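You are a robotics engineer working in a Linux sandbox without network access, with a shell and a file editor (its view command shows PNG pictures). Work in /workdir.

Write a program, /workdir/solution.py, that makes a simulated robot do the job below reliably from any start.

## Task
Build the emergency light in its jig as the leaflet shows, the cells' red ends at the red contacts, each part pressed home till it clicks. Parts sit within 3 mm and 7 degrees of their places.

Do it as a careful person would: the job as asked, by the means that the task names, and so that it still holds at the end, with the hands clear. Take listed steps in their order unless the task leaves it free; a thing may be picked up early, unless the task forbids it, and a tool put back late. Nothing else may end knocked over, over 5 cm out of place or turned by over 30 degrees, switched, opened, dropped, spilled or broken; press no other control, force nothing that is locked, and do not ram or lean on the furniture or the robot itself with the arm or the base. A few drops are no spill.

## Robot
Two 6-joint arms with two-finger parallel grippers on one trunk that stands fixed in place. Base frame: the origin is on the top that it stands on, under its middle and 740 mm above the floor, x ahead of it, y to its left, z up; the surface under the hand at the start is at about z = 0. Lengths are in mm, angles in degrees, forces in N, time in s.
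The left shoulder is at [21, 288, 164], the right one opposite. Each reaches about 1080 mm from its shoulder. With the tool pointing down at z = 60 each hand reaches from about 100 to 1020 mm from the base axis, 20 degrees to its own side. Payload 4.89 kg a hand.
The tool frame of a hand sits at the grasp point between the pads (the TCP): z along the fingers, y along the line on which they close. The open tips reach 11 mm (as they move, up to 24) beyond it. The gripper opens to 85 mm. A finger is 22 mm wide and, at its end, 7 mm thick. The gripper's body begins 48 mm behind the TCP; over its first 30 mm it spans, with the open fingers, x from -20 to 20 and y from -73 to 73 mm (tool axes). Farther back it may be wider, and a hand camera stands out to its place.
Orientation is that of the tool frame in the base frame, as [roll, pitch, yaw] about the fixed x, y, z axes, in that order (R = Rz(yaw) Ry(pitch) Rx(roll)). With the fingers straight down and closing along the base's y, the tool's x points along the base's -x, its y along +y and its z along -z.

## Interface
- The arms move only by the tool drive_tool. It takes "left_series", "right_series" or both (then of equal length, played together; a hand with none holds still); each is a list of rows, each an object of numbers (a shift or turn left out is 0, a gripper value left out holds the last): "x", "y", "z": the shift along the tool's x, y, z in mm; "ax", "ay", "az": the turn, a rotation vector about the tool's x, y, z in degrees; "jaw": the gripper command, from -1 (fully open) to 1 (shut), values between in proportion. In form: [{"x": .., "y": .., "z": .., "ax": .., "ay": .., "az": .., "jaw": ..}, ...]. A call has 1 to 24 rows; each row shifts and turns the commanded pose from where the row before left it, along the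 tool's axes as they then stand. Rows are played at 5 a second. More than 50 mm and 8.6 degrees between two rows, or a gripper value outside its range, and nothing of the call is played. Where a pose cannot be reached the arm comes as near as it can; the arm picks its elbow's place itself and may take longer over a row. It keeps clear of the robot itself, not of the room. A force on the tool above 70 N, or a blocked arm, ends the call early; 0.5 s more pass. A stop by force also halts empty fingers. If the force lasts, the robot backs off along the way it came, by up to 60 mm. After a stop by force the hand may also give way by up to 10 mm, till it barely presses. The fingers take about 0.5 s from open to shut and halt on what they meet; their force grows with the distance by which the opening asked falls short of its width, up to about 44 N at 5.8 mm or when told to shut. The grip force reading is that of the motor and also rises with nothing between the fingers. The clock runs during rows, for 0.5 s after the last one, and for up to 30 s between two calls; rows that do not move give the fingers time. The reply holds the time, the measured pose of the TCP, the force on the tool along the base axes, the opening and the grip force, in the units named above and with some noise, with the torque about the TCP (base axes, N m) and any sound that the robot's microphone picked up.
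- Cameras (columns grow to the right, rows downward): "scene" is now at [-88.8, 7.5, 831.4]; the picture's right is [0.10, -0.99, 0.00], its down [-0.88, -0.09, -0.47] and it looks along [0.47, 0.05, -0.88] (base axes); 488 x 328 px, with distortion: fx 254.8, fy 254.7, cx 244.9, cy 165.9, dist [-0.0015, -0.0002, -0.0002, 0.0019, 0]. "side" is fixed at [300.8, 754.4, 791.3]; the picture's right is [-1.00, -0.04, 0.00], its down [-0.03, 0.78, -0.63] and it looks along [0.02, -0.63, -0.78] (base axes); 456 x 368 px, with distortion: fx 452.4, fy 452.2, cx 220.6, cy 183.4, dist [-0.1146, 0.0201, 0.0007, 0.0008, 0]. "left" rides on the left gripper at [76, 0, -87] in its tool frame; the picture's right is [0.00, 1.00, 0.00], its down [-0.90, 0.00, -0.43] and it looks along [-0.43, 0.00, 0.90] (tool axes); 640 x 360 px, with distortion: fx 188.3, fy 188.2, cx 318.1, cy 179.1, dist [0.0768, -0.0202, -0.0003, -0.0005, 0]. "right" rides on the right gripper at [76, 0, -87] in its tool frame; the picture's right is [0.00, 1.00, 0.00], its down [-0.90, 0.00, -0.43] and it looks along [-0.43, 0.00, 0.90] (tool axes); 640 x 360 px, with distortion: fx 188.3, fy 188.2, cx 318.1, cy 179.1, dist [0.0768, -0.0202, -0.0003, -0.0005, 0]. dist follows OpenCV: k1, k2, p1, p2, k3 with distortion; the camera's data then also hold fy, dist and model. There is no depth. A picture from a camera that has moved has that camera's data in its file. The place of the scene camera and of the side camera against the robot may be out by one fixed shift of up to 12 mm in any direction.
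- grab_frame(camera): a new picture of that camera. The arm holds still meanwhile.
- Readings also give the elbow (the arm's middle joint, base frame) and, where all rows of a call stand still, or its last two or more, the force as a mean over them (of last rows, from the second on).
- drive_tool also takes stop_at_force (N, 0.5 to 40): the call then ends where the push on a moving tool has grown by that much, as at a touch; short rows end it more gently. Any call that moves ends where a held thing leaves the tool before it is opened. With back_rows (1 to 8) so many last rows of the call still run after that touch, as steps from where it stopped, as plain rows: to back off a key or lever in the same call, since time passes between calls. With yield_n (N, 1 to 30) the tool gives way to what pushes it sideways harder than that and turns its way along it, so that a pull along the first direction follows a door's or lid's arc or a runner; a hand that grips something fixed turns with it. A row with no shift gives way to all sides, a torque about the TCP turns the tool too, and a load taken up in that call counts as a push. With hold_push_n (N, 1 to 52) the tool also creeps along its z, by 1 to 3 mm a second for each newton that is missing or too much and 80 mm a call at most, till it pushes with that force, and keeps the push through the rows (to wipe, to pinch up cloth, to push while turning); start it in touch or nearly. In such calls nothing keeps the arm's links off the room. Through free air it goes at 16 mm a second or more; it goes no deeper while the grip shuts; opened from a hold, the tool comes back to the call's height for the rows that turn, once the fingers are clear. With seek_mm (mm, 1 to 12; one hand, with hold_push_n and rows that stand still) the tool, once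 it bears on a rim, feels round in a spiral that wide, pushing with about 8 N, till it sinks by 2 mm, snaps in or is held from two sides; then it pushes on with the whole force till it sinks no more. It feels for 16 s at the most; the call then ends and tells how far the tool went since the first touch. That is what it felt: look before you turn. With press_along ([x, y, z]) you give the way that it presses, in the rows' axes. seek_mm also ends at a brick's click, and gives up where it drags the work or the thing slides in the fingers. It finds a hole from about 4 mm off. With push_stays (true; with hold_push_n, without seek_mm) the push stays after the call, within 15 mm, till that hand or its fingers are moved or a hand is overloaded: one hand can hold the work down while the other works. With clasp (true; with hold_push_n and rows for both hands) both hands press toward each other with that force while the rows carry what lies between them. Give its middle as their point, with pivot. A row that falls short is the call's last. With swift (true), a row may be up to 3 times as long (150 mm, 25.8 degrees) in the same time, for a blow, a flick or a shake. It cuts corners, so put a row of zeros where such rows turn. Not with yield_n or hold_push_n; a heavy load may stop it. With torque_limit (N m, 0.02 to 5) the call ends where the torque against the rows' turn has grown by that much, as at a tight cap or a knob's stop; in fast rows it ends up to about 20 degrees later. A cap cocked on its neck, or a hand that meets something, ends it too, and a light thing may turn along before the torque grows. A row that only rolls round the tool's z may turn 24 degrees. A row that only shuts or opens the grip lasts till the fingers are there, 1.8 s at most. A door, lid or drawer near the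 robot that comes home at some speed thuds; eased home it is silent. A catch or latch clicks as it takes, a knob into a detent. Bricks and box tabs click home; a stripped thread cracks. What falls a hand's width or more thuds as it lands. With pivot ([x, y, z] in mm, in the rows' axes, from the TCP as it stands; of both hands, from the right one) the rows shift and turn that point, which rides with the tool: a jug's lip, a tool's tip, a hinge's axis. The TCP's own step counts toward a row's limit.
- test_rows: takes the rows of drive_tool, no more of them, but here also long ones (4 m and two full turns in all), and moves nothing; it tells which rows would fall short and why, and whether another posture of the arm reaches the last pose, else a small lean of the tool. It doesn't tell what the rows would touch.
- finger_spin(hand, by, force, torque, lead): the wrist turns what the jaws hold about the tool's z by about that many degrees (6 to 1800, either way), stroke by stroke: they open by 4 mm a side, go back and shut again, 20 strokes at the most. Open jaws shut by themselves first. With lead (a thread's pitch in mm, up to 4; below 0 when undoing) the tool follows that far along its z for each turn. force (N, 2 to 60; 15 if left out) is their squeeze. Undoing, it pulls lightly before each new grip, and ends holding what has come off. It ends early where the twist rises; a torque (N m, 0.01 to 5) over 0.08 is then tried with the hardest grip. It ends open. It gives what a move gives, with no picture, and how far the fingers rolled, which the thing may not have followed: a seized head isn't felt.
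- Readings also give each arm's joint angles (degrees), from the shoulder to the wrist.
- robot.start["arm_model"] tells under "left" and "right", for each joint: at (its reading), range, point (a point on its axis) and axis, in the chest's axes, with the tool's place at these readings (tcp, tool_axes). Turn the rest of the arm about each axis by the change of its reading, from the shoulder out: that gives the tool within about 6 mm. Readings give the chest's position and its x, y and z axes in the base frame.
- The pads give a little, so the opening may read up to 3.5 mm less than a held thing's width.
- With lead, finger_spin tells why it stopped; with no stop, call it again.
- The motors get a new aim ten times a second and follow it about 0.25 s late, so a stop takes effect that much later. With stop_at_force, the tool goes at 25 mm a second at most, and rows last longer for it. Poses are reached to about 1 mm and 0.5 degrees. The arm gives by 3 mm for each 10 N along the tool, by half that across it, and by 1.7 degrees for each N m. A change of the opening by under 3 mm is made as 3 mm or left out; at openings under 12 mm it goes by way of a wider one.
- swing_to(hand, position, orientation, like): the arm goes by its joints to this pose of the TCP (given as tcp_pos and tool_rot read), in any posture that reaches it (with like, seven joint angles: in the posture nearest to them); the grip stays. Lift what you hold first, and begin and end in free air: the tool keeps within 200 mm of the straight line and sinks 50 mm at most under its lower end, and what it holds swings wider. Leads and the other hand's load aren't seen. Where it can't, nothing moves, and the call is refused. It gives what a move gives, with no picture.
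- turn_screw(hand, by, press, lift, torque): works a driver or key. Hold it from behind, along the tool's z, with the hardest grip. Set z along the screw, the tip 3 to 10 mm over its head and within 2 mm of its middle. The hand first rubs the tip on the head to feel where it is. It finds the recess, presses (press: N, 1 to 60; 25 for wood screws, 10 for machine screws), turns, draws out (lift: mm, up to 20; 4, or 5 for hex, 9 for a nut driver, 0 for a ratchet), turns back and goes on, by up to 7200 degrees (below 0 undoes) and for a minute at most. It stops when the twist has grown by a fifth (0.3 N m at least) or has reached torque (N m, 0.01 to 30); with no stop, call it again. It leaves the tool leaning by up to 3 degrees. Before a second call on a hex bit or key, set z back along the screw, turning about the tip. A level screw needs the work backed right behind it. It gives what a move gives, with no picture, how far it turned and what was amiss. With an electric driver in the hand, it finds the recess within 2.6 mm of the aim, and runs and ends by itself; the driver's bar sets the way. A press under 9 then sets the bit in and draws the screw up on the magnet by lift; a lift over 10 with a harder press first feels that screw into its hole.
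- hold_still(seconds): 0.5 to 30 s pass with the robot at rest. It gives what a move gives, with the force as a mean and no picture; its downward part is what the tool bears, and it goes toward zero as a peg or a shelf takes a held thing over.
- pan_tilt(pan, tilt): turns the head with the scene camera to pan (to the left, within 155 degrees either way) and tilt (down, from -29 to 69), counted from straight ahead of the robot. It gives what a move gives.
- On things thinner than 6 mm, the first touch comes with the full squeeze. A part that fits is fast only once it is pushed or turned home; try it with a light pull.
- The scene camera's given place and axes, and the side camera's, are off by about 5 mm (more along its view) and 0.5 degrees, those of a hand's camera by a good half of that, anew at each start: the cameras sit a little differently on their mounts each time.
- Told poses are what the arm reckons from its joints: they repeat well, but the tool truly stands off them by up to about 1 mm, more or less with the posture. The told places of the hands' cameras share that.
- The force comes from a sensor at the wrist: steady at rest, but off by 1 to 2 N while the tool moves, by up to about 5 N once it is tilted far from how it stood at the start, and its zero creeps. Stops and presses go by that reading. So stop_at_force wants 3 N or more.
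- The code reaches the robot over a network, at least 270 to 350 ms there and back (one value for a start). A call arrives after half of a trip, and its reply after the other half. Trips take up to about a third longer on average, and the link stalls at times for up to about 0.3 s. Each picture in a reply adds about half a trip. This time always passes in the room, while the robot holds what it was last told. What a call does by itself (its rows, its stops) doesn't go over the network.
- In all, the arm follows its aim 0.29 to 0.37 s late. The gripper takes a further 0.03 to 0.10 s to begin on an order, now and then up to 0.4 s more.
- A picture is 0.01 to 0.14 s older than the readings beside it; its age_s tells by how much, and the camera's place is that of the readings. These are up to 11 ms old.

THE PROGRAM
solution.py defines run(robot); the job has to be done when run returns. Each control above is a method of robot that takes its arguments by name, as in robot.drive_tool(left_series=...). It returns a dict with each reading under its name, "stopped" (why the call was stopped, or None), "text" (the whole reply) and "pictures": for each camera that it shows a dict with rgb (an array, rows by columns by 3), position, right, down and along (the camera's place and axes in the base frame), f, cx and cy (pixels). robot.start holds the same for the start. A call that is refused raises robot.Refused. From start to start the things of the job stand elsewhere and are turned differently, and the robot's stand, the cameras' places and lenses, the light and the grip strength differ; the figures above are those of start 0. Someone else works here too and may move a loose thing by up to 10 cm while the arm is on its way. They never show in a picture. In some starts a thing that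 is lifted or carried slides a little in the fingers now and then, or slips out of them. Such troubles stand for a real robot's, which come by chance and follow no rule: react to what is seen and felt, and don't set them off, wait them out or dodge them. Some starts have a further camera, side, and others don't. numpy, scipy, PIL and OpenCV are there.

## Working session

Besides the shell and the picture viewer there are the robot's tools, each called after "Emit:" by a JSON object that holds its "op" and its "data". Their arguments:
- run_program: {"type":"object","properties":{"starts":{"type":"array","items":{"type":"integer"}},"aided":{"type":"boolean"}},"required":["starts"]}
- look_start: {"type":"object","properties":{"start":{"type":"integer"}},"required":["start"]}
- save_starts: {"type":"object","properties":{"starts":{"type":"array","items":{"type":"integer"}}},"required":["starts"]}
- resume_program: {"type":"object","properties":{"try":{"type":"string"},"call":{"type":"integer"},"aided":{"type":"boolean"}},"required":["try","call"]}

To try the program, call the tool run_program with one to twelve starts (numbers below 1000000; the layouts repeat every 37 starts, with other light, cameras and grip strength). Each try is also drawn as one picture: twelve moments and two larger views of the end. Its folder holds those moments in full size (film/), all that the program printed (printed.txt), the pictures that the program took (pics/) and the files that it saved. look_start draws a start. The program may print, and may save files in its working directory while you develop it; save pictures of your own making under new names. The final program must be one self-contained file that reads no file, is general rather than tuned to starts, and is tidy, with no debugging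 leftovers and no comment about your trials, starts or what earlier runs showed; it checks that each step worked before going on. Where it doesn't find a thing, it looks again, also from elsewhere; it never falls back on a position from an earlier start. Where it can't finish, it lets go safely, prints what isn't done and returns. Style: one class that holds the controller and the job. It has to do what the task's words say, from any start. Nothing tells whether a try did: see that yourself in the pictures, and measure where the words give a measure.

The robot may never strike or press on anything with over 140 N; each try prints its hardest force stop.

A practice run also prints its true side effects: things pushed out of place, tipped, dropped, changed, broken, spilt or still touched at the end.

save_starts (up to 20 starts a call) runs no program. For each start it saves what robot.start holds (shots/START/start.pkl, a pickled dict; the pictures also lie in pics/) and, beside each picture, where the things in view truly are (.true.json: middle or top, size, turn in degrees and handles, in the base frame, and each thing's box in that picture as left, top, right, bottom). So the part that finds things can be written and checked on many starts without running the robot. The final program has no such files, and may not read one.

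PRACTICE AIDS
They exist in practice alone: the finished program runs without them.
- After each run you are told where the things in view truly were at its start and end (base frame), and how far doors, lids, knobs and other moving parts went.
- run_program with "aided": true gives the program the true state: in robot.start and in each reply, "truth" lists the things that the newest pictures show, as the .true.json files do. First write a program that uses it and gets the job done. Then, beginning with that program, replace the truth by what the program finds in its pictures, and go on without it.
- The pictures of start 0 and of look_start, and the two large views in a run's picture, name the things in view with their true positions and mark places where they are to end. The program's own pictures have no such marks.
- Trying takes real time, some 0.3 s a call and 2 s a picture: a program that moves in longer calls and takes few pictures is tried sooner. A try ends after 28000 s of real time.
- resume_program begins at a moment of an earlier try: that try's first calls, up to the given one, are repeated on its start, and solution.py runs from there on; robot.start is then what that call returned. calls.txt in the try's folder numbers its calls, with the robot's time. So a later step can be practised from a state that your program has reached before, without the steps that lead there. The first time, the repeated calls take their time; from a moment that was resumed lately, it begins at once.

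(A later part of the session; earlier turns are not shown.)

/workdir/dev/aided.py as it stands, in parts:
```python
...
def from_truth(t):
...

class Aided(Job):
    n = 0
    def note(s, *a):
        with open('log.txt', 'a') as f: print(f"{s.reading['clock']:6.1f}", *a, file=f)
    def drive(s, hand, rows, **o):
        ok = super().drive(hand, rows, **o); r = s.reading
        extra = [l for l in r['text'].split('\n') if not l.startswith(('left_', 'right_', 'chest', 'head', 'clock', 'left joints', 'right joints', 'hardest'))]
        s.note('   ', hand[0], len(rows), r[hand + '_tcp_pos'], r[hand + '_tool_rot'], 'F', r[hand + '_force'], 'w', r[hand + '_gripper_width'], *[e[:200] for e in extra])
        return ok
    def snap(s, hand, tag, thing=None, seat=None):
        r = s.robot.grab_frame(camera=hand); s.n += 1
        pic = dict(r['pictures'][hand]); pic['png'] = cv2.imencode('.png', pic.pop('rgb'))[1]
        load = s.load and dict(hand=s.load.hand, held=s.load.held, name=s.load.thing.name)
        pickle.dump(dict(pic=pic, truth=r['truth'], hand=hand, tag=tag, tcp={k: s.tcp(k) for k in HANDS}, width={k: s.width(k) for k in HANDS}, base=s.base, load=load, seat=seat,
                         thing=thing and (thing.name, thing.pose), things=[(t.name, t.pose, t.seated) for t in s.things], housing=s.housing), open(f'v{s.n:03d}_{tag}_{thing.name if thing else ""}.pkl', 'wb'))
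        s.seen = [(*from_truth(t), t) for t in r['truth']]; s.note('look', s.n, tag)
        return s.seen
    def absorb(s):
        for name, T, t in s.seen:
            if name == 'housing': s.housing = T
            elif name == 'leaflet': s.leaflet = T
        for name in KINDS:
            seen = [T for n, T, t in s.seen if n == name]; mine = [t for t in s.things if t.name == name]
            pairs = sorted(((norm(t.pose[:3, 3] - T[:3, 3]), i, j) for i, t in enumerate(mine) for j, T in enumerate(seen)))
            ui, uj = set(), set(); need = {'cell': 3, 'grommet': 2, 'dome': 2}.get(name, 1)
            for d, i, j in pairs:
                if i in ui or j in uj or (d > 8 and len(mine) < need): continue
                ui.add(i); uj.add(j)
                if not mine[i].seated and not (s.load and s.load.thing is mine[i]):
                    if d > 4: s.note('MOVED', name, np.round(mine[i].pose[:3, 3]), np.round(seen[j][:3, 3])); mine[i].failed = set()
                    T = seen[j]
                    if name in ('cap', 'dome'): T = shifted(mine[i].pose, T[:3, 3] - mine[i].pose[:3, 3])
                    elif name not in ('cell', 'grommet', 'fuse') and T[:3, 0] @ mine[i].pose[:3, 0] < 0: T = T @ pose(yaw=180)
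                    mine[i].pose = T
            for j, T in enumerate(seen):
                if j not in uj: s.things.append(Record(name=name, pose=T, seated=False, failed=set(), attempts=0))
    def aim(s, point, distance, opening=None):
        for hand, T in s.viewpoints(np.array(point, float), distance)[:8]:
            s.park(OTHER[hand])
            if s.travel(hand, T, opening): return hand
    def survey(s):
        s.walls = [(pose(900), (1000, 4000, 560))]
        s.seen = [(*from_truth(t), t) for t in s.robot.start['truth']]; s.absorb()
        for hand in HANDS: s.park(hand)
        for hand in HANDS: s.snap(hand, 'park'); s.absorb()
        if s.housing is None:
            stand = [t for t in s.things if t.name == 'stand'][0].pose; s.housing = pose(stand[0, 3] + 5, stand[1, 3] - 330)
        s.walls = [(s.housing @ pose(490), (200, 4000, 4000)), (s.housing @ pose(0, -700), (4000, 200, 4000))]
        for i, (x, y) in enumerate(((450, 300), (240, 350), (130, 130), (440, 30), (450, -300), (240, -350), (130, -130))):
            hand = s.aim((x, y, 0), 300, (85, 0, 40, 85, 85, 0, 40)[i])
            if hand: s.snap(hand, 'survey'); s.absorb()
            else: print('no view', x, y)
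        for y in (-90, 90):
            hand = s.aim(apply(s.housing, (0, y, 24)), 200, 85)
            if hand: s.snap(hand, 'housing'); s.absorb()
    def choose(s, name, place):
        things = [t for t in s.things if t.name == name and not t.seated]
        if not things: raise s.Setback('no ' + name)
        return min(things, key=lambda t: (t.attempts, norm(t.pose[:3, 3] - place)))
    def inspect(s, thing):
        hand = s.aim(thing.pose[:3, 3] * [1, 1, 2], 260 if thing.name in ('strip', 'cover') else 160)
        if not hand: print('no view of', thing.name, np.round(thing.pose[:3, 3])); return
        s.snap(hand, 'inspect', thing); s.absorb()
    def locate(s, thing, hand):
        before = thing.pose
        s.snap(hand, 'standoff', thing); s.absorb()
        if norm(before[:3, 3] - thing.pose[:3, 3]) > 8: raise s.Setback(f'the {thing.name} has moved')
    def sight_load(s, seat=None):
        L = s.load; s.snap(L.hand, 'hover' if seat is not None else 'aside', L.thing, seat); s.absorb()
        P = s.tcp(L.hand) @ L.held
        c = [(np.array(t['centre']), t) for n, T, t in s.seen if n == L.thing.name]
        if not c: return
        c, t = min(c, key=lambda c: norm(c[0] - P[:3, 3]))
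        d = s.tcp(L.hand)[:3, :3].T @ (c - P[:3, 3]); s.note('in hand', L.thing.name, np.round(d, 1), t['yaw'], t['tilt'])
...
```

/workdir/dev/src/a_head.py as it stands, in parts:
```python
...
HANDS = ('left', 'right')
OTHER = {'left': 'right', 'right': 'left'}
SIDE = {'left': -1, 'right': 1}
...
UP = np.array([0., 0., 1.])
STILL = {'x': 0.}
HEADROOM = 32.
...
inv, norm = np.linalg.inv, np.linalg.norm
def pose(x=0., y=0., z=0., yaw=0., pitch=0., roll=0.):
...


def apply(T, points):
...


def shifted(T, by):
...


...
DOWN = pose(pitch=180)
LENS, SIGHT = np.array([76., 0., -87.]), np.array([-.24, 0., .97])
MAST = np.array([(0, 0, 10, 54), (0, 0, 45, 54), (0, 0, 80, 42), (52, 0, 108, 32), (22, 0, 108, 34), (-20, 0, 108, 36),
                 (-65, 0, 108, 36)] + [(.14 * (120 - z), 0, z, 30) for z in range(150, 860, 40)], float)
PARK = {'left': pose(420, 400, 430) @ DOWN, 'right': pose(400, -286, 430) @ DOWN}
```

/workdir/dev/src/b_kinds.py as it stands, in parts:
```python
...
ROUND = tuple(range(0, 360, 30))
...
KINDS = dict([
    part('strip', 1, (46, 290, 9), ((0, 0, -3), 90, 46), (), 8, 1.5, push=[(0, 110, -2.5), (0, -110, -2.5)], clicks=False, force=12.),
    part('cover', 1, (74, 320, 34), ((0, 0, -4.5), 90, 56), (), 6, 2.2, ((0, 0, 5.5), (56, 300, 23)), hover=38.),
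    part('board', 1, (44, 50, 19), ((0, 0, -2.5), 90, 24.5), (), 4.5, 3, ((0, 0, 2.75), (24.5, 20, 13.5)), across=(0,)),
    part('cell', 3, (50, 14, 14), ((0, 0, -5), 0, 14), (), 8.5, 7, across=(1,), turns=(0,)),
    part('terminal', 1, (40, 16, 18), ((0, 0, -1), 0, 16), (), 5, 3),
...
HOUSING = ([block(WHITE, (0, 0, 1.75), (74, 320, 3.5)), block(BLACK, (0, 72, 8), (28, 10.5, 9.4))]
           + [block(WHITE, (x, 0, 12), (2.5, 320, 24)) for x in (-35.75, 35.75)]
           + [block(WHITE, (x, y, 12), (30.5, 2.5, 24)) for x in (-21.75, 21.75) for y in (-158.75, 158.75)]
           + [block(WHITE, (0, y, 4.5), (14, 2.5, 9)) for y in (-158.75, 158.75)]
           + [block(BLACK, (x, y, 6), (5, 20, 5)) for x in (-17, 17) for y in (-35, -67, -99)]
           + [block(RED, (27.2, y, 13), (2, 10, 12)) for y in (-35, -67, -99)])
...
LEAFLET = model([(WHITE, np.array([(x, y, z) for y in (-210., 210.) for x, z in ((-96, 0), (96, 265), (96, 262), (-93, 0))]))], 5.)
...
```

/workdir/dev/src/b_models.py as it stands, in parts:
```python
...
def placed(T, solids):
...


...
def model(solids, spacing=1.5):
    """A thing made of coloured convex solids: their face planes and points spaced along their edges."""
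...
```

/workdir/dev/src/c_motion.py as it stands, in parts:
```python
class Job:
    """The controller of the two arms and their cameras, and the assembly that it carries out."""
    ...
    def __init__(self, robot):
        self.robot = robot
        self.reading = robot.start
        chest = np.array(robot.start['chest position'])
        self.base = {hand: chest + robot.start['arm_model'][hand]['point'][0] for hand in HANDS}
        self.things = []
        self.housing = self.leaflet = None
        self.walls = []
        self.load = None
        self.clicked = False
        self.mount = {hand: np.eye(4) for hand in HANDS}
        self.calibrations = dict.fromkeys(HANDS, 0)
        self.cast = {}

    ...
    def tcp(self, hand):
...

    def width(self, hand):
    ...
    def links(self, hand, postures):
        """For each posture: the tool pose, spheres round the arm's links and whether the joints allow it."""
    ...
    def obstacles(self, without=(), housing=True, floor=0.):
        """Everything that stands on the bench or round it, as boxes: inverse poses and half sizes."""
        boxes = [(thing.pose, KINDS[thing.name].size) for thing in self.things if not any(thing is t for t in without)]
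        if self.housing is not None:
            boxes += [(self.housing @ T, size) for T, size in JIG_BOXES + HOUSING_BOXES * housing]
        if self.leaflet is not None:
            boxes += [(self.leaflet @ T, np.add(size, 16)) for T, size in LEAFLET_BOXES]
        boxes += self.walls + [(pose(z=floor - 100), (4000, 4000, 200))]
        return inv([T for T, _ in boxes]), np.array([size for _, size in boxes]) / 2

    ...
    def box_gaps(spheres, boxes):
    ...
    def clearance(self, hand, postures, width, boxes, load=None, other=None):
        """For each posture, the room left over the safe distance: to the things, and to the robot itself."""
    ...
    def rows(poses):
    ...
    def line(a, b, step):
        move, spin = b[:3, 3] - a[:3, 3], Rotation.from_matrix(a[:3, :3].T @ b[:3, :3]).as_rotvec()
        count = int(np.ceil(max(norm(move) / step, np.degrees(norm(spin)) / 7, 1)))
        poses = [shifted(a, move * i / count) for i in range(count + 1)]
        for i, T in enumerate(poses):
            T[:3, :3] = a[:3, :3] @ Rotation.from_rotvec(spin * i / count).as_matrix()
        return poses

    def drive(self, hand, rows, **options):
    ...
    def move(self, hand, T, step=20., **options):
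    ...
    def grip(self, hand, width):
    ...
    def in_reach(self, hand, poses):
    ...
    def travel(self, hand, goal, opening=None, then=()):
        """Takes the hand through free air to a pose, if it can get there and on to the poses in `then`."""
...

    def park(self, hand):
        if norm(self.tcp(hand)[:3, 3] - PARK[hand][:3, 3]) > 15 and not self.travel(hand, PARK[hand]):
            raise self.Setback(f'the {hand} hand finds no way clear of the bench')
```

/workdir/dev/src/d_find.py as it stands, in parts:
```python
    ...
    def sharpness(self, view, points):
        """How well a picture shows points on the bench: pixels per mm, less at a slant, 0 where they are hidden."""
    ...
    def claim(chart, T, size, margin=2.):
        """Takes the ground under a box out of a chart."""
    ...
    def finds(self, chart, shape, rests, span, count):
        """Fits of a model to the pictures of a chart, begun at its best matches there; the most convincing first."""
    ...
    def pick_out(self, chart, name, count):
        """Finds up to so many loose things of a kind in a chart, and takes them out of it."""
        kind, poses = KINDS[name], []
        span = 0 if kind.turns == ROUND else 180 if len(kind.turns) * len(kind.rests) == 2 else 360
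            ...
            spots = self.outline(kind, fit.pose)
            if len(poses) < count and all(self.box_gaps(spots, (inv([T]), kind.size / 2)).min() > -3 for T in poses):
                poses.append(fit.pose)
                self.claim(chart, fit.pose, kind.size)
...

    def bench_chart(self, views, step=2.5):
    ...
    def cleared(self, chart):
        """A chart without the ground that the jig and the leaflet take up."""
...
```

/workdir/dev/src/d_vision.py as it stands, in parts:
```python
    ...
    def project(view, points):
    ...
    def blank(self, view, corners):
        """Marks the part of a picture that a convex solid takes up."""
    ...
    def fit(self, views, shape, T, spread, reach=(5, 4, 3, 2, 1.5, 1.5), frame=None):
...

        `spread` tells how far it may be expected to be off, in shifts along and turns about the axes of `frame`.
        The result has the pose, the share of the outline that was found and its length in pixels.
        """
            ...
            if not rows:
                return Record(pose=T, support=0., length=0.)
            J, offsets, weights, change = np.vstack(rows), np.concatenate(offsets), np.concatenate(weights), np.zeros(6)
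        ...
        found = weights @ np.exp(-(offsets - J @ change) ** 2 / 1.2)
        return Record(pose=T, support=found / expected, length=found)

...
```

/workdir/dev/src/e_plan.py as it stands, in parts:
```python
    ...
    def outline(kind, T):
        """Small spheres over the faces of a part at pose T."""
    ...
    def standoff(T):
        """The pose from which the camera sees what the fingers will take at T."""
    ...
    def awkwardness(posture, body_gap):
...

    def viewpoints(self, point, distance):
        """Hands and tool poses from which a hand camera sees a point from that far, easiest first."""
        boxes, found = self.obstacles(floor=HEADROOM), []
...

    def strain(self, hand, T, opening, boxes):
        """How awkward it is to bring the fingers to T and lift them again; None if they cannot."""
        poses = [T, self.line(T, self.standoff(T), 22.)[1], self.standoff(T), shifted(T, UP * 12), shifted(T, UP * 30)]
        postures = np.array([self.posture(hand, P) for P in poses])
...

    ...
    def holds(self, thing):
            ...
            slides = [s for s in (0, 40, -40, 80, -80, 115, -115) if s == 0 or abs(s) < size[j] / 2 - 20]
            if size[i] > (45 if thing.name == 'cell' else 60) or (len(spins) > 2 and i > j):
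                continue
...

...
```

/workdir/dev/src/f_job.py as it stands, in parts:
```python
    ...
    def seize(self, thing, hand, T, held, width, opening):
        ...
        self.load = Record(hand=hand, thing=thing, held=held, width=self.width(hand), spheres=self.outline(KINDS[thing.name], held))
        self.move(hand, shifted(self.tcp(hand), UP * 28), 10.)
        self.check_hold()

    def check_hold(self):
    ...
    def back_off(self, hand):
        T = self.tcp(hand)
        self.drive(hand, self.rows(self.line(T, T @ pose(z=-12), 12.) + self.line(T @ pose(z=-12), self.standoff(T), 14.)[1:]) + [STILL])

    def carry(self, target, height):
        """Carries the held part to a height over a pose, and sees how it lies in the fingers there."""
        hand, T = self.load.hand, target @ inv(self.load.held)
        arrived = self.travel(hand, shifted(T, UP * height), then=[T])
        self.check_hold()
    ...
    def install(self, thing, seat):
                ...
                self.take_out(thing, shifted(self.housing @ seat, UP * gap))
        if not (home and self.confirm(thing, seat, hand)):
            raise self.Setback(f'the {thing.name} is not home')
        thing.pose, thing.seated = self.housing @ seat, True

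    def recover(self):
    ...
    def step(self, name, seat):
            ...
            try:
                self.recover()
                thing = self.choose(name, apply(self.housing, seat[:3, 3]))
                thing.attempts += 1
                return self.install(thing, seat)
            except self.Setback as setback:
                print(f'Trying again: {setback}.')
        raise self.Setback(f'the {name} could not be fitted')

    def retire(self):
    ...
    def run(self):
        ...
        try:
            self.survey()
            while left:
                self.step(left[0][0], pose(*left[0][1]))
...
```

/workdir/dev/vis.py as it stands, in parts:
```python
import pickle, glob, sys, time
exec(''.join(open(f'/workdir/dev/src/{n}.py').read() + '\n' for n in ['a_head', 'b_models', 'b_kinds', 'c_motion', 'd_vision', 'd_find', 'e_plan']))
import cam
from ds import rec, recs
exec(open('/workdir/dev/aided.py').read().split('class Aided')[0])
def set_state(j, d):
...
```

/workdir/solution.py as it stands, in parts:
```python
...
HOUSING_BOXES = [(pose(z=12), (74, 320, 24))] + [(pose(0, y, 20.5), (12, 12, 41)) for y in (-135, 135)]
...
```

View /workdir/pics/a.png

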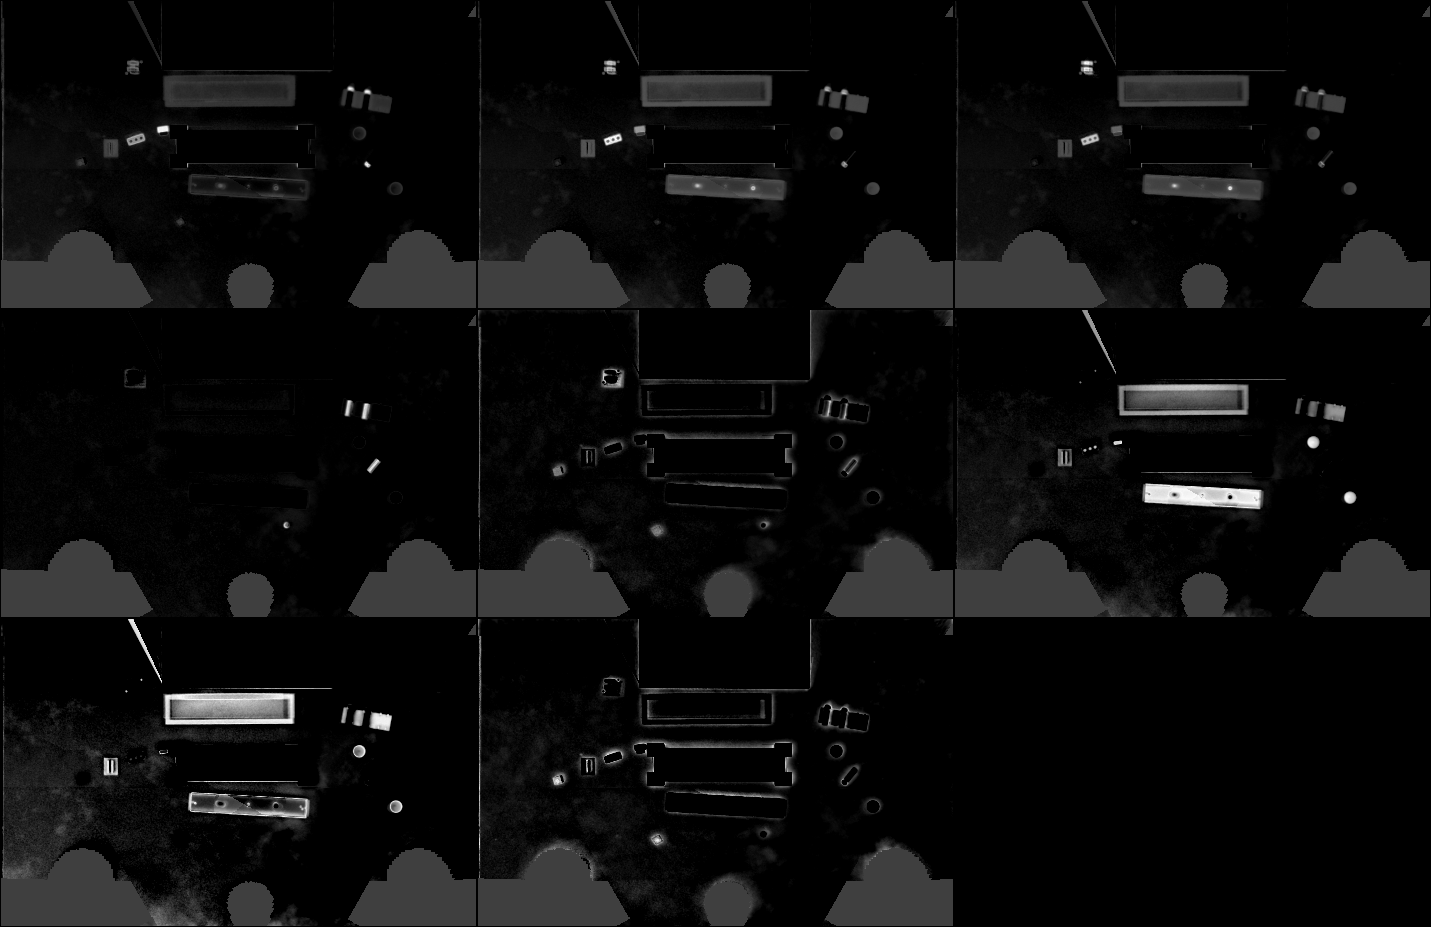

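```bash
cd /workdir/dev; export OMP_NUM_THREADS=1
cat > src/e_watch.py <<'E'
    # ---- Keeping track of the bench ----

    def viewpoints(self, point, distance):
        """Hands and tool poses from which a hand camera sees a point from that far, easiest first."""
        boxes, found = self.obstacles(floor=HEADROOM), []
        turns = [pose(yaw=yaw, pitch=tilt) @ DOWN for yaw in range(-150, 181, 30) for tilt in (-12, 5, 20, 35, 50)]
        poses = [shifted(T, point - T[:3, :3] @ (LENS + SIGHT * distance)) for T in turns]
        sights = np.array([np.linspace(point + UP * 10, apply(T, LENS), 12) for T in poses])
        for hand in HANDS:
            postures = np.array([self.posture(hand, T) for T in poses])
            room, body = self.clearance(hand, postures, 85., boxes, other=PARK[OTHER[hand]])
            screens = np.concatenate([self.links(hand, postures)[1][:, :28], np.tile(MAST, (len(poses), 1, 1))], 1)
            open_sight = (norm(sights[:, :, None] - screens[:, None, :, :3], axis=3) - screens[:, None, :, 3]).min((1, 2))
            far_side = max(0., SIDE[hand] * point[1])
            found += [(self.awkwardness(posture, gap) + abs(posture[5]) / 10 + 200 * (1 + T[2, :3] @ SIGHT) + far_side / 5
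                       + 5 * max(0., 20 - sight), hand, T)
                      for T, posture, free, gap, sight in zip(poses, postures, room, body, open_sight) if free > 3 and gap > 5 and sight > 0]
        return [way[1:] for way in sorted(found, key=lambda way: way[0])]

    def aim(self, point, distance):
        """Brings a hand's camera to look at a point from about that far, and returns its picture if it can get there."""
        for farther in (0, 60, 150):
            for hand, T in self.viewpoints(np.array(point, float), distance + farther)[:6]:
                self.park(OTHER[hand])
                if self.travel(hand, T, 85.):
                    return self.look(hand)

    def overview(self):
        """Looks over the bench from high up, finds the jig and the leaflet, and returns the pictures."""
        self.leaflet, self.walls = None, self.walls[:2] + [UNSEEN]
        for hand in HANDS:
            self.park(hand)
            self.grip(hand, 85.)
        views = [self.look(hand) for hand in HANDS]
        for point in ((330, 0, 0), (450, 200, 0), (450, -200, 0), None):
            if self.housing is None:
                for fit in self.finds(self.bench_chart(views), self.assembly, [pose()], 360, 4)[:1]:
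                    self.housing = fit.pose
            fits = [fit for fit in self.finds(self.bench_chart(views), LEAFLET, [pose()], 360, 4) if fit.pose[0, 0] > .5]
            if self.housing is not None and fits:
                self.leaflet, self.walls = fits[0].pose, [(shifted(T, self.housing[:3, 3]), size) for T, size in WALLS]
                return views
            if point:
                views += filter(None, [self.aim(point, 420)])
        raise self.Setback(f'the {"housing" if self.housing is None else "leaflet"} is not to be seen')

    def check_leaflet(self):
        """Makes sure with a parked hand's camera that the leaflet still stands where the arms expect it."""
        for hand in [hand for hand in HANDS if self.parked(hand)]:
            fit = self.fit([self.look(hand)], LEAFLET, self.leaflet, (4, 4, .01, .01, .01, 1))
            if fit.expected > 100 and fit.support > .4 and norm(fit.pose[:3, 3] - self.leaflet[:3, 3]) < 8:
                return
        self.overview()

    def look_round(self, views, need, distance):
        """Adds pictures to a list till they show all the open bench at least that sharply."""
        spots = self.housing[:3, 3] + [(x, y, 10) for x in range(-340, 320, 30) for y in range(-570, 571, 30)]
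        bases = [self.base[hand] for hand in HANDS] + [np.zeros(3)]
        inside = self.box_gaps(np.c_[spots, 0 * spots[:, 0]], self.obstacles(self.things)).min(1) < 5
        spots = spots[~inside & (np.min([norm(spots[:, :2] - base[:2], axis=1) for base in bases], axis=0) > 85) & (spots[:, 0] > -20)]
        for view in views:
            spots = spots[self.sharpness(view, spots) < need]
        while len(spots) > 8:
            near = norm(spots[:, None] - spots, axis=2) < distance / 2.5
            point = spots[near[near.sum(1).argmax()]].mean(0)
            view = self.aim(point, distance)
            spots = spots[(norm(spots - point, axis=1) > distance / 4 + norm(spots - point, axis=1).min())]
            if view:
                views.append(view)
                spots = spots[self.sharpness(view, spots) < need]

    def take_stock(self, views):
        """Finds all loose things anew in the pictures, and tells whether each of them was seen for sure."""
        chart, before, sure = self.bench_chart(views), self.things, True
        self.things = [thing for thing in before if thing.seated]
        for name, kind in KINDS.items():
            wanted = kind.count - sum(thing.name == name for thing in self.things)
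            fits = self.pick_out(chart, name, wanted) if wanted else []
            sure &= sum(fit.score + fit.support > .9 for fit in fits) == wanted
            for fit in fits:
                same = [old for old in before if old.name == name and norm(old.pose[:2, 3] - fit.pose[:2, 3]) < 6]
                self.things.append(same[0] if same else Record(name=name, pose=fit.pose, seated=False, failed=set(), attempts=0))
        for thing in self.things:
            self.settle(thing, thing.pose)
        return sure

    def survey(self):
        """Looks over the bench, more closely each time, till all that lies on it has been found."""
        views = self.overview()
        for need, distance in ((.25, 300), (.45, 220)):
            self.look_round(views, need, distance)
            if self.take_stock(views):
                break
        self.surveyed = True

    def settle(self, thing, T):
        """Notes where a thing was seen, turned as nearly as it was known before; a cell may lie on the rest."""
        kind = KINDS[thing.name]
        thing.pose = max((T @ pose(yaw=turn) for turn in kind.turns), key=lambda P: np.trace(P[:3, :3].T @ thing.pose[:3, :3]))
        if thing.name == 'cell' and not thing.seated:
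            rests = [apply(inv(rest.pose), T[:3, 3]) for rest in self.things if rest.name == 'rest']
            thing.pose[2, 3] = 13. if any((abs(at) < KINDS['rest'].size / 2)[:2].all() for at in rests) else 7.

    def choose(self, name, place):
        """The loose part of a kind to try next."""
        things = [thing for thing in self.things if thing.name == name and not thing.seated]
        if not things:
            raise self.Setback(f'no {name} is to be seen')
        return min(things, key=lambda thing: (thing.attempts, norm(thing.pose[:3, 3] - place)))

    def refit(self, view, thing):
        """Fits a thing that lies on the bench to a picture; False if it is not where it was."""
        kind = KINDS[thing.name]
        fit = self.fit([view], kind.shape, thing.pose, (3, 3, .01, .01, .01, .01 if kind.turns == ROUND else 4))
        if fit.support < .42 or fit.expected < 20:
            return False
        self.settle(thing, fit.pose)
        return True

    def inspect(self, thing):
        """Looks closely at a part, to see just how it and its neighbours lie."""
        kind = KINDS[thing.name]
        view = self.aim(thing.pose[:3, 3], max(160., .8 * kind.size.max()))
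        if view is None:
            return
        chart = self.cleared(self.chart([view], thing.pose[:2, 3], [norm(kind.size) / 2 + 25] * 2, max(1., kind.size.max() / 100)))
        for other in [t for t in self.things if t is not thing and not t.seated]:
            if self.sharpness(view, self.outline(KINDS[other.name], other.pose)[:, :3] + UP * 12).min() > .7:
                self.refit(view, other)
            if other.name == thing.name:
                self.claim(chart, other.pose, kind.size, -2.)
        fits = self.pick_out(chart, thing.name, 1)
        if not fits:
            raise self.Setback(f'the {thing.name} is not where it was')
        self.settle(thing, fits[0].pose)
        self.refit(view, thing)
        if thing.name == 'grommet':
            self.find_top(thing, [view, self.look(view.hand)])

    def find_top(self, grommet, views):
        """Tells the top of a lying grommet from its other sides by the pale boss, which sits off the middle of its face."""
        def paleness(T):
            spots = apply(T, np.c_[1.4 * 0 + radii * np.cos(angles), np.full(len(radii), 6.8 * np.sign(T[2, 1])), 1.4 + radii * np.sin(angles)])
            shades = [cv2.remap(view.rgb[..., 0], self.project(view, spots)[0].astype(np.float32)[None], None, cv2.INTER_LINEAR)[0] for view in views]
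            return np.mean(shades, axis=0) @ np.sign(5.3 - radii)

        radii, angles = np.repeat([3.9, 4.6, 6., 6.7], 36), np.radians(np.arange(144) * 10)
        grommet.pose = max((grommet.pose @ pose(pitch=turn) for turn in (0, 90, 180, 270)), key=paleness)
        self.refit(views[0], grommet)

    def locate(self, thing, hand):
        """Takes a last look at a part that the fingers are about to take."""
        before = thing.pose
        if not self.refit(self.look(hand), thing) or norm(thing.pose[:3, 3] - before[:3, 3]) > 7:
            raise self.Setback(f'the {thing.name} has moved')

    def sight_load(self, seat=None):
        """Sees how the held part lies in the fingers and, over a seat, just where that seat is."""
        load = self.load
        view, shape = self.look(load.hand), KINDS[load.thing.name].shape
        T = view.tool @ load.held
        fit = self.fit([view], shape, T, (1.5, .3, .5, .2, 1., .3), frame=shifted(view.tool, T[:3, 3] - view.tool[:3, 3]))
        if fit.support > .4:
            load.held = inv(view.tool) @ fit.pose
        if seat is not None:
            for _, corners in shape.solids:
                self.blank(view, apply(view.tool @ load.held, corners + 1.5 * np.sign(corners - corners.mean(0))))
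            self.sight_housing(view, seat)

    def sight_housing(self, view, seat):
        """Corrects the housing's place so that a seat in it is where a picture shows it."""
        at = self.housing @ seat
        fit = self.fit([view], self.assembly, self.housing, (1.5, 1.5, .7, .2, .2, .5), (4, 3, 2, 1.5, 1.5), at)
        if fit.support > .35 and fit.expected > 150:
            turned = pose(yaw=np.degrees(np.arctan2(fit.pose[1, 0], fit.pose[0, 0])))
            self.housing = shifted(turned, ((fit.pose - turned) @ seat)[:3, 3] * (1, 1, 0))

    def confirm(self, thing, seat, hand):
        """Whether a picture shows a part in its seat."""
        view, T = self.look(hand), self.housing @ seat
        fit = self.fit([view], KINDS[thing.name].shape, T, (2, 2, 1, 1, 1, 2))
        return fit.support > .35 and norm(fit.pose[:3, 3] - T[:3, 3]) < 2.5

E
python3 - <<'E'
import re
s=open('src/e_plan.py').read()
s=s.replace(s[s.index("    def viewpoints"):s.index("    def strain")],'')
s=s.replace("shifted(T, UP * 12), shifted(T, UP * 30)]","shifted(T, UP * 10)]")
s=s.replace("if size[i] > (45 if thing.name == 'cell' else 60) or (len(spins) > 2 and i > j):","if size[i] > 60 or i not in kind.across or (len(spins) > 2 and i > j):")
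open('src/e_plan.py','w').write(s)
s=open('src/d_find.py').read()
s=s.replace("kind, poses = KINDS[name], []","kind, found = KINDS[name], []")
s=s.replace('''            if len(poses) < count and all(self.box_gaps(spots, (inv([T]), kind.size / 2)).min() > -3 for T in poses):
                poses.append(fit.pose)''','''            if len(found) < count and all(self.box_gaps(spots, (inv([other.pose]), kind.size / 2)).min() > -3 for other in found):
                found.append(fit)''').replace("        return poses\n","        return found\n")
open('src/d_find.py','w').write(s)
s=open('src/d_vision.py').read()
s=s.replace("return Record(pose=T, support=0., length=0.)","return Record(pose=T, support=0., expected=0.)").replace("return Record(pose=T, support=found / expected, length=found)","return Record(pose=T, support=found / expected, expected=expected)")
s=s.replace("The result has the pose, the share of the outline that was found and its length in pixels.","The result has the pose, the length in pixels of the outline that was expected and the share of it that was found.")
open('src/d_vision.py','w').write(s)
s=open('src/c_motion.py').read()
s=s.replace("        self.walls = []\n","        self.assembly = model(HOUSING, 2.5)\n        self.walls = []\n        self.surveyed = False\n")
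s=s.replace('''    def park(self, hand):
        if norm(self.tcp(hand)[:3, 3] - PARK[hand][:3, 3]) > 15 and not''','''    def parked(self, hand):
        return norm(self.tcp(hand)[:3, 3] - PARK[hand][:3, 3]) < 15

    def park(self, hand):
        if not self.parked(hand) and not''')
open('src/c_motion.py','w').write(s)
s=open('src/b_kinds.py').read()
s+='''WALLS = [(pose(490), (200, 4000, 4000)), (pose(0, -700), (4000, 200, 4000))]
UNSEEN = (pose(900), (1000, 4000, 560))
'''
open('src/b_kinds.py','w').write(s)
s=open('src/f_job.py').read()
s=s.replace('''        self.move(hand, shifted(self.tcp(hand), UP * 28), 10.)
        self.check_hold()
''','''        T = self.tcp(hand)
        lift = [T, shifted(T, UP * 10), shifted(T, UP * 28)]
        if not self.in_reach(hand, lift):
            lift[2] = self.standoff(T)
        self.drive(hand, self.rows(lift[:1] + self.line(*lift[1:], 10.)) + [STILL])
        self.check_hold()
''')
s=s.replace('''        if not (home and self.confirm(thing, seat, hand)):
            raise self.Setback(f'the {thing.name} is not home')
        thing.pose, thing.seated = self.housing @ seat, True
''','''        if not (home and (self.confirm(thing, seat, hand) or self.clicked)):
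            raise self.Setback(f'the {thing.name} is not home')
        thing.pose, thing.seated = self.housing @ seat, True
        self.assembly = model(self.assembly.solids + placed(seat, kind.shape.solids), 2.5)
''')
s=s.replace('''                self.recover()
                thing = self.choose''','''                self.recover()
                if self.surveyed:
                    self.check_leaflet()
                else:
                    self.survey()
                thing = self.choose''')
s=s.replace('''                print(f'Trying again: {setback}.')
''','''                print(f'Trying again: {setback}.')
                self.surveyed = False
''')
s=s.replace("            self.survey()\n            while left","            while left")
open('src/f_job.py','w').write(s)
E
sed -i "s/'d_find', 'e_plan'/'d_find', 'e_plan', 'e_watch', 'f_job'/" vis.py
python3 - <<'E'
s=open('aided.py').read()
head=s[:s.index('class Aided')]
open('aided.py','w').write(head+'''class Aided(Job):
    n = 0; truth = []; tag = ''; about = None
    def note(s, *a):
        with open('log.txt', 'a') as f: print(f"{s.reading['clock']:6.1f}", *a, file=f)
    def drive(s, hand, rows, **o):
        ok = super().drive(hand, rows, **o); r = s.reading
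        extra = [l for l in r['text'].split('\\n') if not l.startswith(('left_', 'right_', 'chest', 'head', 'clock', 'left joints', 'right joints', 'hardest'))]
        s.note('   ', hand[0], len(rows), r[hand + '_tcp_pos'], r[hand + '_tool_rot'], 'F', r[hand + '_force'], 'w', r[hand + '_gripper_width'], *[e[:200] for e in extra])
        return ok
    def look(s, hand):
        grab = s.robot.grab_frame; got = []
        robot = s.robot; s.robot = Record(grab_frame=lambda **k: (got.append(grab(**k)), got[0])[1])
        try: v = super().look(hand)
        finally: s.robot = robot
        r = got[0]; s.n += 1; s.truth = r.get('truth', [])
        names = [f.name for f in traceback.extract_stack()][::-1]
        tag = next(n for n in names[1:] if n not in ('aim', '<listcomp>', 'look'))
        pic = dict(r['pictures'][hand]); pic['png'] = cv2.imencode('.png', pic.pop('rgb'))[1]; thing = s.about
        load = s.load and dict(hand=s.load.hand, held=s.load.held, name=s.load.thing.name)
        pickle.dump(dict(pic=pic, truth=s.truth, hand=hand, tag=tag, tcp={k: s.tcp(k) for k in HANDS}, width={k: s.width(k) for k in HANDS}, base=s.base, load=load, mount=dict(s.mount), cast=dict(s.cast), leaflet=s.leaflet,
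                         thing=thing and (thing.name, thing.pose), things=[(t.name, t.pose, t.seated) for t in s.things], housing=s.housing), open(f'v{s.n:03d}_{tag}_{thing.name if thing else ""}.pkl', 'wb'))
        s.note('look', s.n, tag); return v
    def error(s, name, T):
        c = [(from_truth(t)[1], t) for t in s.truth if from_truth(t)[0] == name]
        if not c: return 'unknown'
        P, t = min(c, key=lambda c: norm(c[0][:3, 3] - T[:3, 3]))
        a = np.degrees(np.arctan2(T[1, 0], T[0, 0]) - np.arctan2(P[1, 0], P[0, 0]))
        if name in ('grommet', 'fuse') and t['tilt'] > 45: a = np.degrees(np.arctan2(T[1, 2], T[0, 2]) - np.arctan2(P[1, 2], P[0, 2]))
        m = 360 if name in ('cell', 'grommet', 'fuse') and t['tilt'] > 45 or name == 'cell' else 180
        a = 0 if name in ('cap', 'dome') else (a + m / 2) % m - m / 2
        c = np.array(t['centre']) * (1, 1, name not in ('housing', 'leaflet'))
        return f"{np.round(T[:3, 3] - c, 1)} {a:.1f} tilt {t['tilt']}"
    def fit(s, *a, **k):
        f = super().fit(*a, **k); s.last = f'sup {f.support:.2f} len {f.expected:.0f}'; return f
    def take_stock(s, views):
        sure = super().take_stock(views); s.note('STOCK', len(views), sure, [(t.name, np.round(t.pose[:3, 3]).astype(int).tolist()) for t in s.things if not t.seated]); return sure
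    def overview(s):
        v = super().overview(); s.note('OVERVIEW', s.error('housing', s.housing), s.error('leaflet', s.leaflet)); return v
    def inspect(s, thing):
        s.about = thing; super().inspect(thing); s.note('INSPECT', thing.name, s.error(thing.name, thing.pose), s.last)
    def locate(s, thing, hand):
        try: super().locate(thing, hand)
        finally: s.note('LOCATE', thing.name, s.error(thing.name, thing.pose), s.last)
    def sight_load(s, seat=None):
        L = s.load; before = L.held; s.inhand = None; super().sight_load(seat); T = s.tcp(L.hand)
        s.note('LOAD', L.thing.name, 'before', s.error(L.thing.name, T @ before), 'after', s.error(L.thing.name, T @ L.held), s.inhand or s.last)
    def sight_housing(s, view, seat):
        s.inhand = s.last; super().sight_housing(view, seat); s.note('HOUSING', s.error('housing', s.housing), s.last)
    def confirm(s, thing, seat, hand):
        ok = super().confirm(thing, seat, hand); s.note('DONE', thing.name, ok, s.clicked, s.error(thing.name, s.housing @ seat), s.last); return ok
    def take(s, thing, plan):
        ok = super().take(thing, plan); s.note('TAKE', thing.name, plan.key, plan.final, round(plan.cost), ok); return ok
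    def lower(s, *a):
        g = super().lower(*a); s.note('GAP', round(g, 1)); return g
    def recover(s):
        s.note('STEP'); return super().recover()
    class Setback(Job.Setback):
        def __init__(s, text):
            super().__init__(text)
            with open('log.txt', 'a') as f: print('       SETBACK', text, file=f)


def run(robot):
    job = Aided(robot); job.run(); job.note('cpu', time.process_time())
''')
E
cat > build.sh <<'E'
#!/bin/bash
cd /workdir/dev
{ cat src/a_head.py; echo; cat src/b_models.py; echo; echo; cat src/b_kinds.py; echo; echo; cat src/c_motion.py src/d_vision.py src/d_find.py src/e_plan.py src/e_watch.py src/f_job.py
  if [ "$1" = aided ]; then cat aided.py; else printf '\n\ndef run(robot):\n    Job(robot).run()\n'; fi; } > ../solution.py
python3 -m py_compile ../solution.py && wc -l ../solution.py
E
tail -c 200 src/c_motion.py | cat -A | tail -3; tail -c 100 src/d_vision.py | cat -A | tail -2;  echo >> src/d_find.py; ./build.sh aided
```

```text
        if not self.parked(hand) and not self.travel(hand, PARK[hand]):$
            raise self.Setback(f'the {hand} hand finds no way clear of the bench')$
$
      self.mount[view.hand] = shifted(self.mount[view.hand], shift / self.calibrations[view.hand])$
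$
1321 ../solution.py
```

```bash
cd /workdir/dev; export OMP_NUM_THREADS=1; wc -l src/*.py aided.py
python3 - <<'E'
s=open('src/e_watch.py').read()
s=s.replace('''        self.leaflet, self.walls = None, self.walls[:2] + [UNSEEN]
        for hand in HANDS:
            self.park(hand)
            self.grip(hand, 85.)
        views = [self.look(hand) for hand in HANDS]
''','''        for hand in HANDS:
            self.park(hand)
            self.grip(hand, 85.)
        views = [self.look(hand) for hand in HANDS]
        self.leaflet = None
''')
s=s.replace("self.leaflet, self.walls = fits[0].pose, [(shifted(T, self.housing[:3, 3]), size) for T, size in WALLS]","self.leaflet = fits[0].pose")
s=s.replace("np.c_[1.4 * 0 + radii","np.c_[radii")
open('src/e_watch.py','w').write(s)
s=open('src/c_motion.py').read()
s=s.replace("        self.walls = []\n","")
s=s.replace('''JIG_BOXES + HOUSING_BOXES * housing]
''','''JIG_BOXES + HOUSING_BOXES * housing]
            boxes += [(shifted(T, self.housing[:3, 3]), size) for T, size in WALLS]
''')
s=s.replace('''        boxes += self.walls + [(pose(z=floor - 100), (4000, 4000, 200))]
''','''        else:
            boxes.append(UNSEEN)
        boxes.append((pose(z=floor - 100), (4000, 4000, 200)))
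''')
open('src/c_motion.py','w').write(s)
E
./build.sh aided
```

```text
   70 src/a_head.py
   72 src/b_kinds.py
   61 src/b_models.py
  212 src/c_motion.py
  110 src/d_find.py
  169 src/d_vision.py
  125 src/e_plan.py
  183 src/e_watch.py
  235 src/f_job.py
   79 aided.py
 1316 total
1323 ../solution.py
```

Emit:
{"op": "run_program", "data": {"starts": [0,1,2,3], "aided": true}}

```text
start 0: the program ran to its end; ended at 1540 s after 1003 calls; force stops 0; side effects: none; picture: runs/019_start0/film.png
truly, at the start (base frame, mm): white led strip middle [248.0, 4.0, 5.0], turned -93.0 degrees; green cell middle [472.0, -248.0, 13.0], turned -100.0 degrees; green cell middle [464.0, -289.0, 13.0], turned -100.0 degrees; green cell middle [319.0, -304.0, 7.0], turned 51.0 degrees; charger board middle [547.0, 290.0, 9.0], turned -92.0 degrees; red fuse middle [389.0, 218.0, 6.0], turned -172.0 degrees; terminal block middle [368.0, 287.0, 9.0], turned -162.0 degrees; cable grommet middle [311.0, 424.0, 6.0], turned -163.0 degrees; cable grommet middle [162.0, 176.0, 6.0], turned -149.0 degrees; opal dome middle [383.0, -272.0, 7.0], turned -133.0 degrees; opal dome middle [244.0, -364.0, 7.0], turned -70.0 degrees; pilot cap middle [176.0, -90.0, 7.0], turned 53.0 degrees; clear cover middle [489.0, 53.0, 17.0], turned -90.0 degrees; emergency light leaflet middle [641.0, 8.0, 133.0], turned -90.0 degrees; cell rest middle [464.0, -289.0, 6.0], turned -100.0 degrees; emergency light housing middle [350.0, 20.0, 21.0], turned -90.0 degrees
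truly, at the end (base frame, mm): white led strip middle [351.0, 20.0, 37.0], turned -90.0 degrees; green cell middle [351.0, -16.0, 15.0], turned -90.0 degrees; green cell middle [351.0, -80.0, 15.0], turned -90.0 degrees; green cell middle [351.0, -48.0, 15.0], turned -90.0 degrees; charger board middle [351.0, 41.0, 17.0], turned 90.0 degrees; red fuse middle [351.0, 91.0, 16.0], turned 90.0 degrees; terminal block middle [351.0, 125.0, 13.0], turned -90.0 degrees; cable grommet middle [351.0, -139.0, 15.0], turned 88.0 degrees; cable grommet middle [351.0, 178.0, 15.0], turned -90.0 degrees; opal dome middle [351.0, 90.0, 41.0], turned -133.0 degrees; opal dome middle [351.0, -50.0, 41.0], turned -36.0 degrees; pilot cap middle [351.0, 20.0, 41.0], turned 113.0 degrees; clear cover middle [230.0, 34.0, 17.0], turned -90.0 degrees; cell rest middle [464.0, -289.0, 6.0], turned -100.0 degrees; fuse stand middle [345.0, 350.0, 6.0], turned -90.0 degrees
Trying again: no board is to be seen.
Trying again: the cover is not home.
Trying again: the cover is not home.
Trying again: the cover is not home.
Trying again: the cover is not home.
Trying again: the cover is not home.
Trying again: the cover is not home.
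Trying again: the cover is not home.
Stopped: the cover could not be fitted. Not fitted: cover.

start 1: the program ran to its end; ended at 1087 s after 703 calls; force stops 0; side effects: none; picture: runs/019_start1/film.png
truly, at the start (base frame, mm): white led strip middle [244.0, -72.0, 5.0], turned -93.0 degrees; green cell middle [270.0, -274.0, 13.0], turned -73.0 degrees; green cell middle [546.0, -289.0, 7.0], turned 120.0 degrees; green cell middle [428.0, -459.0, 7.0], turned -135.0 degrees; charger board middle [264.0, 355.0, 9.0], turned -140.0 degrees; red fuse middle [78.0, 98.0, 6.0], turned -59.0 degrees; terminal block middle [163.0, 17.0, 9.0], turned 8.0 degrees; cable grommet middle [321.0, 245.0, 6.0], turned -146.0 degrees; cable grommet middle [248.0, 204.0, 6.0], turned -102.0 degrees; opal dome middle [409.0, -265.0, 7.0], turned 5.0 degrees; opal dome middle [120.0, -105.0, 7.0], turned 166.0 degrees; clear cover middle [479.0, -25.0, 17.0], turned -88.0 degrees; emergency light leaflet middle [647.0, 23.0, 133.0], turned -91.0 degrees; emergency light housing middle [350.0, -30.0, 21.0], turned -90.0 degrees; cell rest middle [283.0, -314.0, 6.0], turned -73.0 degrees
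truly, at the end (base frame, mm): white led strip middle [351.0, -30.0, 37.0], turned -90.0 degrees; green cell middle [351.0, -65.0, 15.0], turned -90.0 degrees; green cell middle [351.0, -97.0, 15.0], turned -90.0 degrees; green cell middle [351.0, -129.0, 15.0], turned -90.0 degrees; charger board middle [351.0, -8.0, 17.0], turned 90.0 degrees; red fuse middle [351.0, 42.0, 16.0], turned 90.0 degrees; terminal block middle [351.0, 76.0, 13.0], turned -90.0 degrees; cable grommet middle [351.0, -188.0, 15.0], turned 90.0 degrees; cable grommet middle [351.0, 129.0, 15.0], turned -90.0 degrees; opal dome middle [409.0, -265.0, 7.0], turned 5.0 degrees; opal dome middle [120.0, -105.0, 7.0], turned 166.0 degrees; clear cover middle [479.0, -25.0, 17.0], turned -88.0 degrees; cell rest middle [283.0, -314.0, 6.0], turned -73.0 degrees; fuse stand middle [345.0, 300.0, 6.0], turned -90.0 degrees
Trying again: the grommet does not enter its seat.
Trying again: the strip is not home.
Trying again: no strip is to be seen.
Trying again: no strip is to be seen.
Trying again: no strip is to be seen.
Trying again: no strip is to be seen.
Trying again: no strip is to be seen.
Trying again: no strip is to be seen.
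Stopped: the strip could not be fitted. Not fitted: strip, cap, dome, dome, cover.

start 2: the program ran to its end; ended at 813 s after 492 calls; force stops 0; side effects: none; picture: runs/019_start2/film.png
truly, at the start (base frame, mm): white led strip middle [196.0, 137.0, 5.0], turned 92.0 degrees; green cell middle [510.0, -117.0, 7.0], turned 11.0 degrees; green cell middle [529.0, -222.0, 7.0], turned -128.0 degrees; green cell middle [313.0, -169.0, 7.0], turned 48.0 degrees; charger board middle [384.0, 295.0, 9.0], turned 77.0 degrees; red fuse middle [510.0, 349.0, 6.0], turned 2.0 degrees; terminal block middle [294.0, 326.0, 9.0], turned 172.0 degrees; cable grommet middle [219.0, 368.0, 6.0], turned 167.0 degrees; cable grommet middle [446.0, 287.0, 6.0], turned -69.0 degrees; opal dome middle [200.0, -236.0, 7.0], turned -158.0 degrees; opal dome middle [102.0, -56.0, 7.0], turned -144.0 degrees; pilot cap middle [246.0, -166.0, 7.0], turned 103.0 degrees; clear cover middle [472.0, 95.0, 17.0], turned -87.0 degrees; emergency light leaflet middle [648.0, 121.0, 133.0], turned -90.0 degrees; cell rest middle [380.0, -215.0, 6.0], turned -90.0 degrees; fuse stand middle [345.0, 400.0, 6.0], turned -90.0 degrees
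truly, at the end (base frame, mm): white led strip middle [196.0, 137.0, 5.0], turned 92.0 degrees; green cell middle [510.0, -117.0, 7.0], turned 11.0 degrees; green cell middle [529.0, -222.0, 7.0], turned -128.0 degrees; green cell middle [313.0, -169.0, 7.0], turned 48.0 degrees; charger board middle [348.0, 82.0, 21.0], turned -91.0 degrees; red fuse middle [510.0, 349.0, 6.0], turned 2.0 degrees; terminal block middle [294.0, 326.0, 9.0], turned 172.0 degrees; cable grommet middle [350.0, -89.0, 15.0], turned 89.0 degrees; cable grommet middle [350.0, 228.0, 15.0], turned -88.0 degrees; opal dome middle [200.0, -236.0, 7.0], turned -158.0 degrees; opal dome middle [102.0, -56.0, 7.0], turned -144.0 degrees; pilot cap middle [246.0, -166.0, 7.0], turned 103.0 degrees; clear cover middle [472.0, 95.0, 17.0], turned -87.0 degrees; fuse stand middle [345.0, 400.0, 6.0], turned -90.0 degrees; cell rest middle [380.0, -215.0, 6.0], turned -90.0 degrees
Trying again: the left hand was stopped on its way.
Trying again: no board is to be seen.
Trying again: no board is to be seen.
Trying again: no board is to be seen.
Trying again: no board is to be seen.
Trying again: no board is to be seen.
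Trying again: no board is to be seen.
Stopped: the board could not be fitted. Not fitted: board, fuse, terminal, cell, cell, cell, strip, cap, dome, dome, cover.

start 3: the program ran to its end; ended at 1319 s after 866 calls; force stops 0; side effects: none; picture: runs/019_start3/film.png
truly, at the start (base frame, mm): white led strip middle [89.0, 188.0, 5.0], turned -100.0 degrees; green cell middle [475.0, -243.0, 7.0], turned 162.0 degrees; green cell middle [523.0, -338.0, 7.0], turned -31.0 degrees; green cell middle [297.0, -321.0, 7.0], turned -81.0 degrees; charger board middle [380.0, 419.0, 9.0], turned -5.0 degrees; red fuse middle [275.0, 33.0, 6.0], turned -120.0 degrees; terminal block middle [301.0, 197.0, 9.0], turned 70.0 degrees; cable grommet middle [433.0, 239.0, 6.0], turned -137.0 degrees; cable grommet middle [235.0, -101.0, 6.0], turned 122.0 degrees; opal dome middle [172.0, -79.0, 7.0], turned -73.0 degrees; opal dome middle [106.0, -184.0, 7.0], turned 120.0 degrees; clear cover middle [466.0, 17.0, 17.0], turned 94.0 degrees; emergency light leaflet middle [635.0, -4.0, 133.0], turned -91.0 degrees; fuse stand middle [345.0, 300.0, 6.0], turned -90.0 degrees; cell rest middle [380.0, -315.0, 6.0], turned -90.0 degrees; emergency light housing middle [350.0, -30.0, 21.0], turned -90.0 degrees
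truly, at the end (base frame, mm): white led strip middle [351.0, -31.0, 37.0], turned -90.0 degrees; green cell middle [351.0, -66.0, 15.0], turned -90.0 degrees; green cell middle [351.0, -130.0, 15.0], turned -91.0 degrees; green cell middle [351.0, -98.0, 16.0], turned -90.0 degrees; charger board middle [351.0, -9.0, 17.0], turned -90.0 degrees; red fuse middle [351.0, 41.0, 17.0], turned 90.0 degrees; terminal block middle [351.0, 75.0, 13.0], turned 90.0 degrees; cable grommet middle [351.0, 128.0, 15.0], turned -90.0 degrees; cable grommet middle [351.0, -189.0, 15.0], turned 90.0 degrees; opal dome middle [351.0, 39.0, 41.0], turned -13.0 degrees; opal dome middle [351.0, -101.0, 41.0], turned 88.0 degrees; pilot cap middle [351.0, -31.0, 41.0], turned -9.0 degrees; clear cover middle [230.0, -23.0, 17.0], turned 90.0 degrees; cell rest middle [380.0, -315.0, 6.0], turned -90.0 degrees; fuse stand middle [345.0, 300.0, 6.0], turned -90.0 degrees
Trying again: the cover does not enter its seat.
Trying again: the cover does not enter its seat.
Trying again: the cover does not enter its seat.
Trying again: the cover does not enter its seat.
Trying again: the cover does not enter its seat.
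Trying again: the cover does not enter its seat.
Trying again: the cover does not enter its seat.
Stopped: the cover could not be fitted. Not fitted: cover.
```

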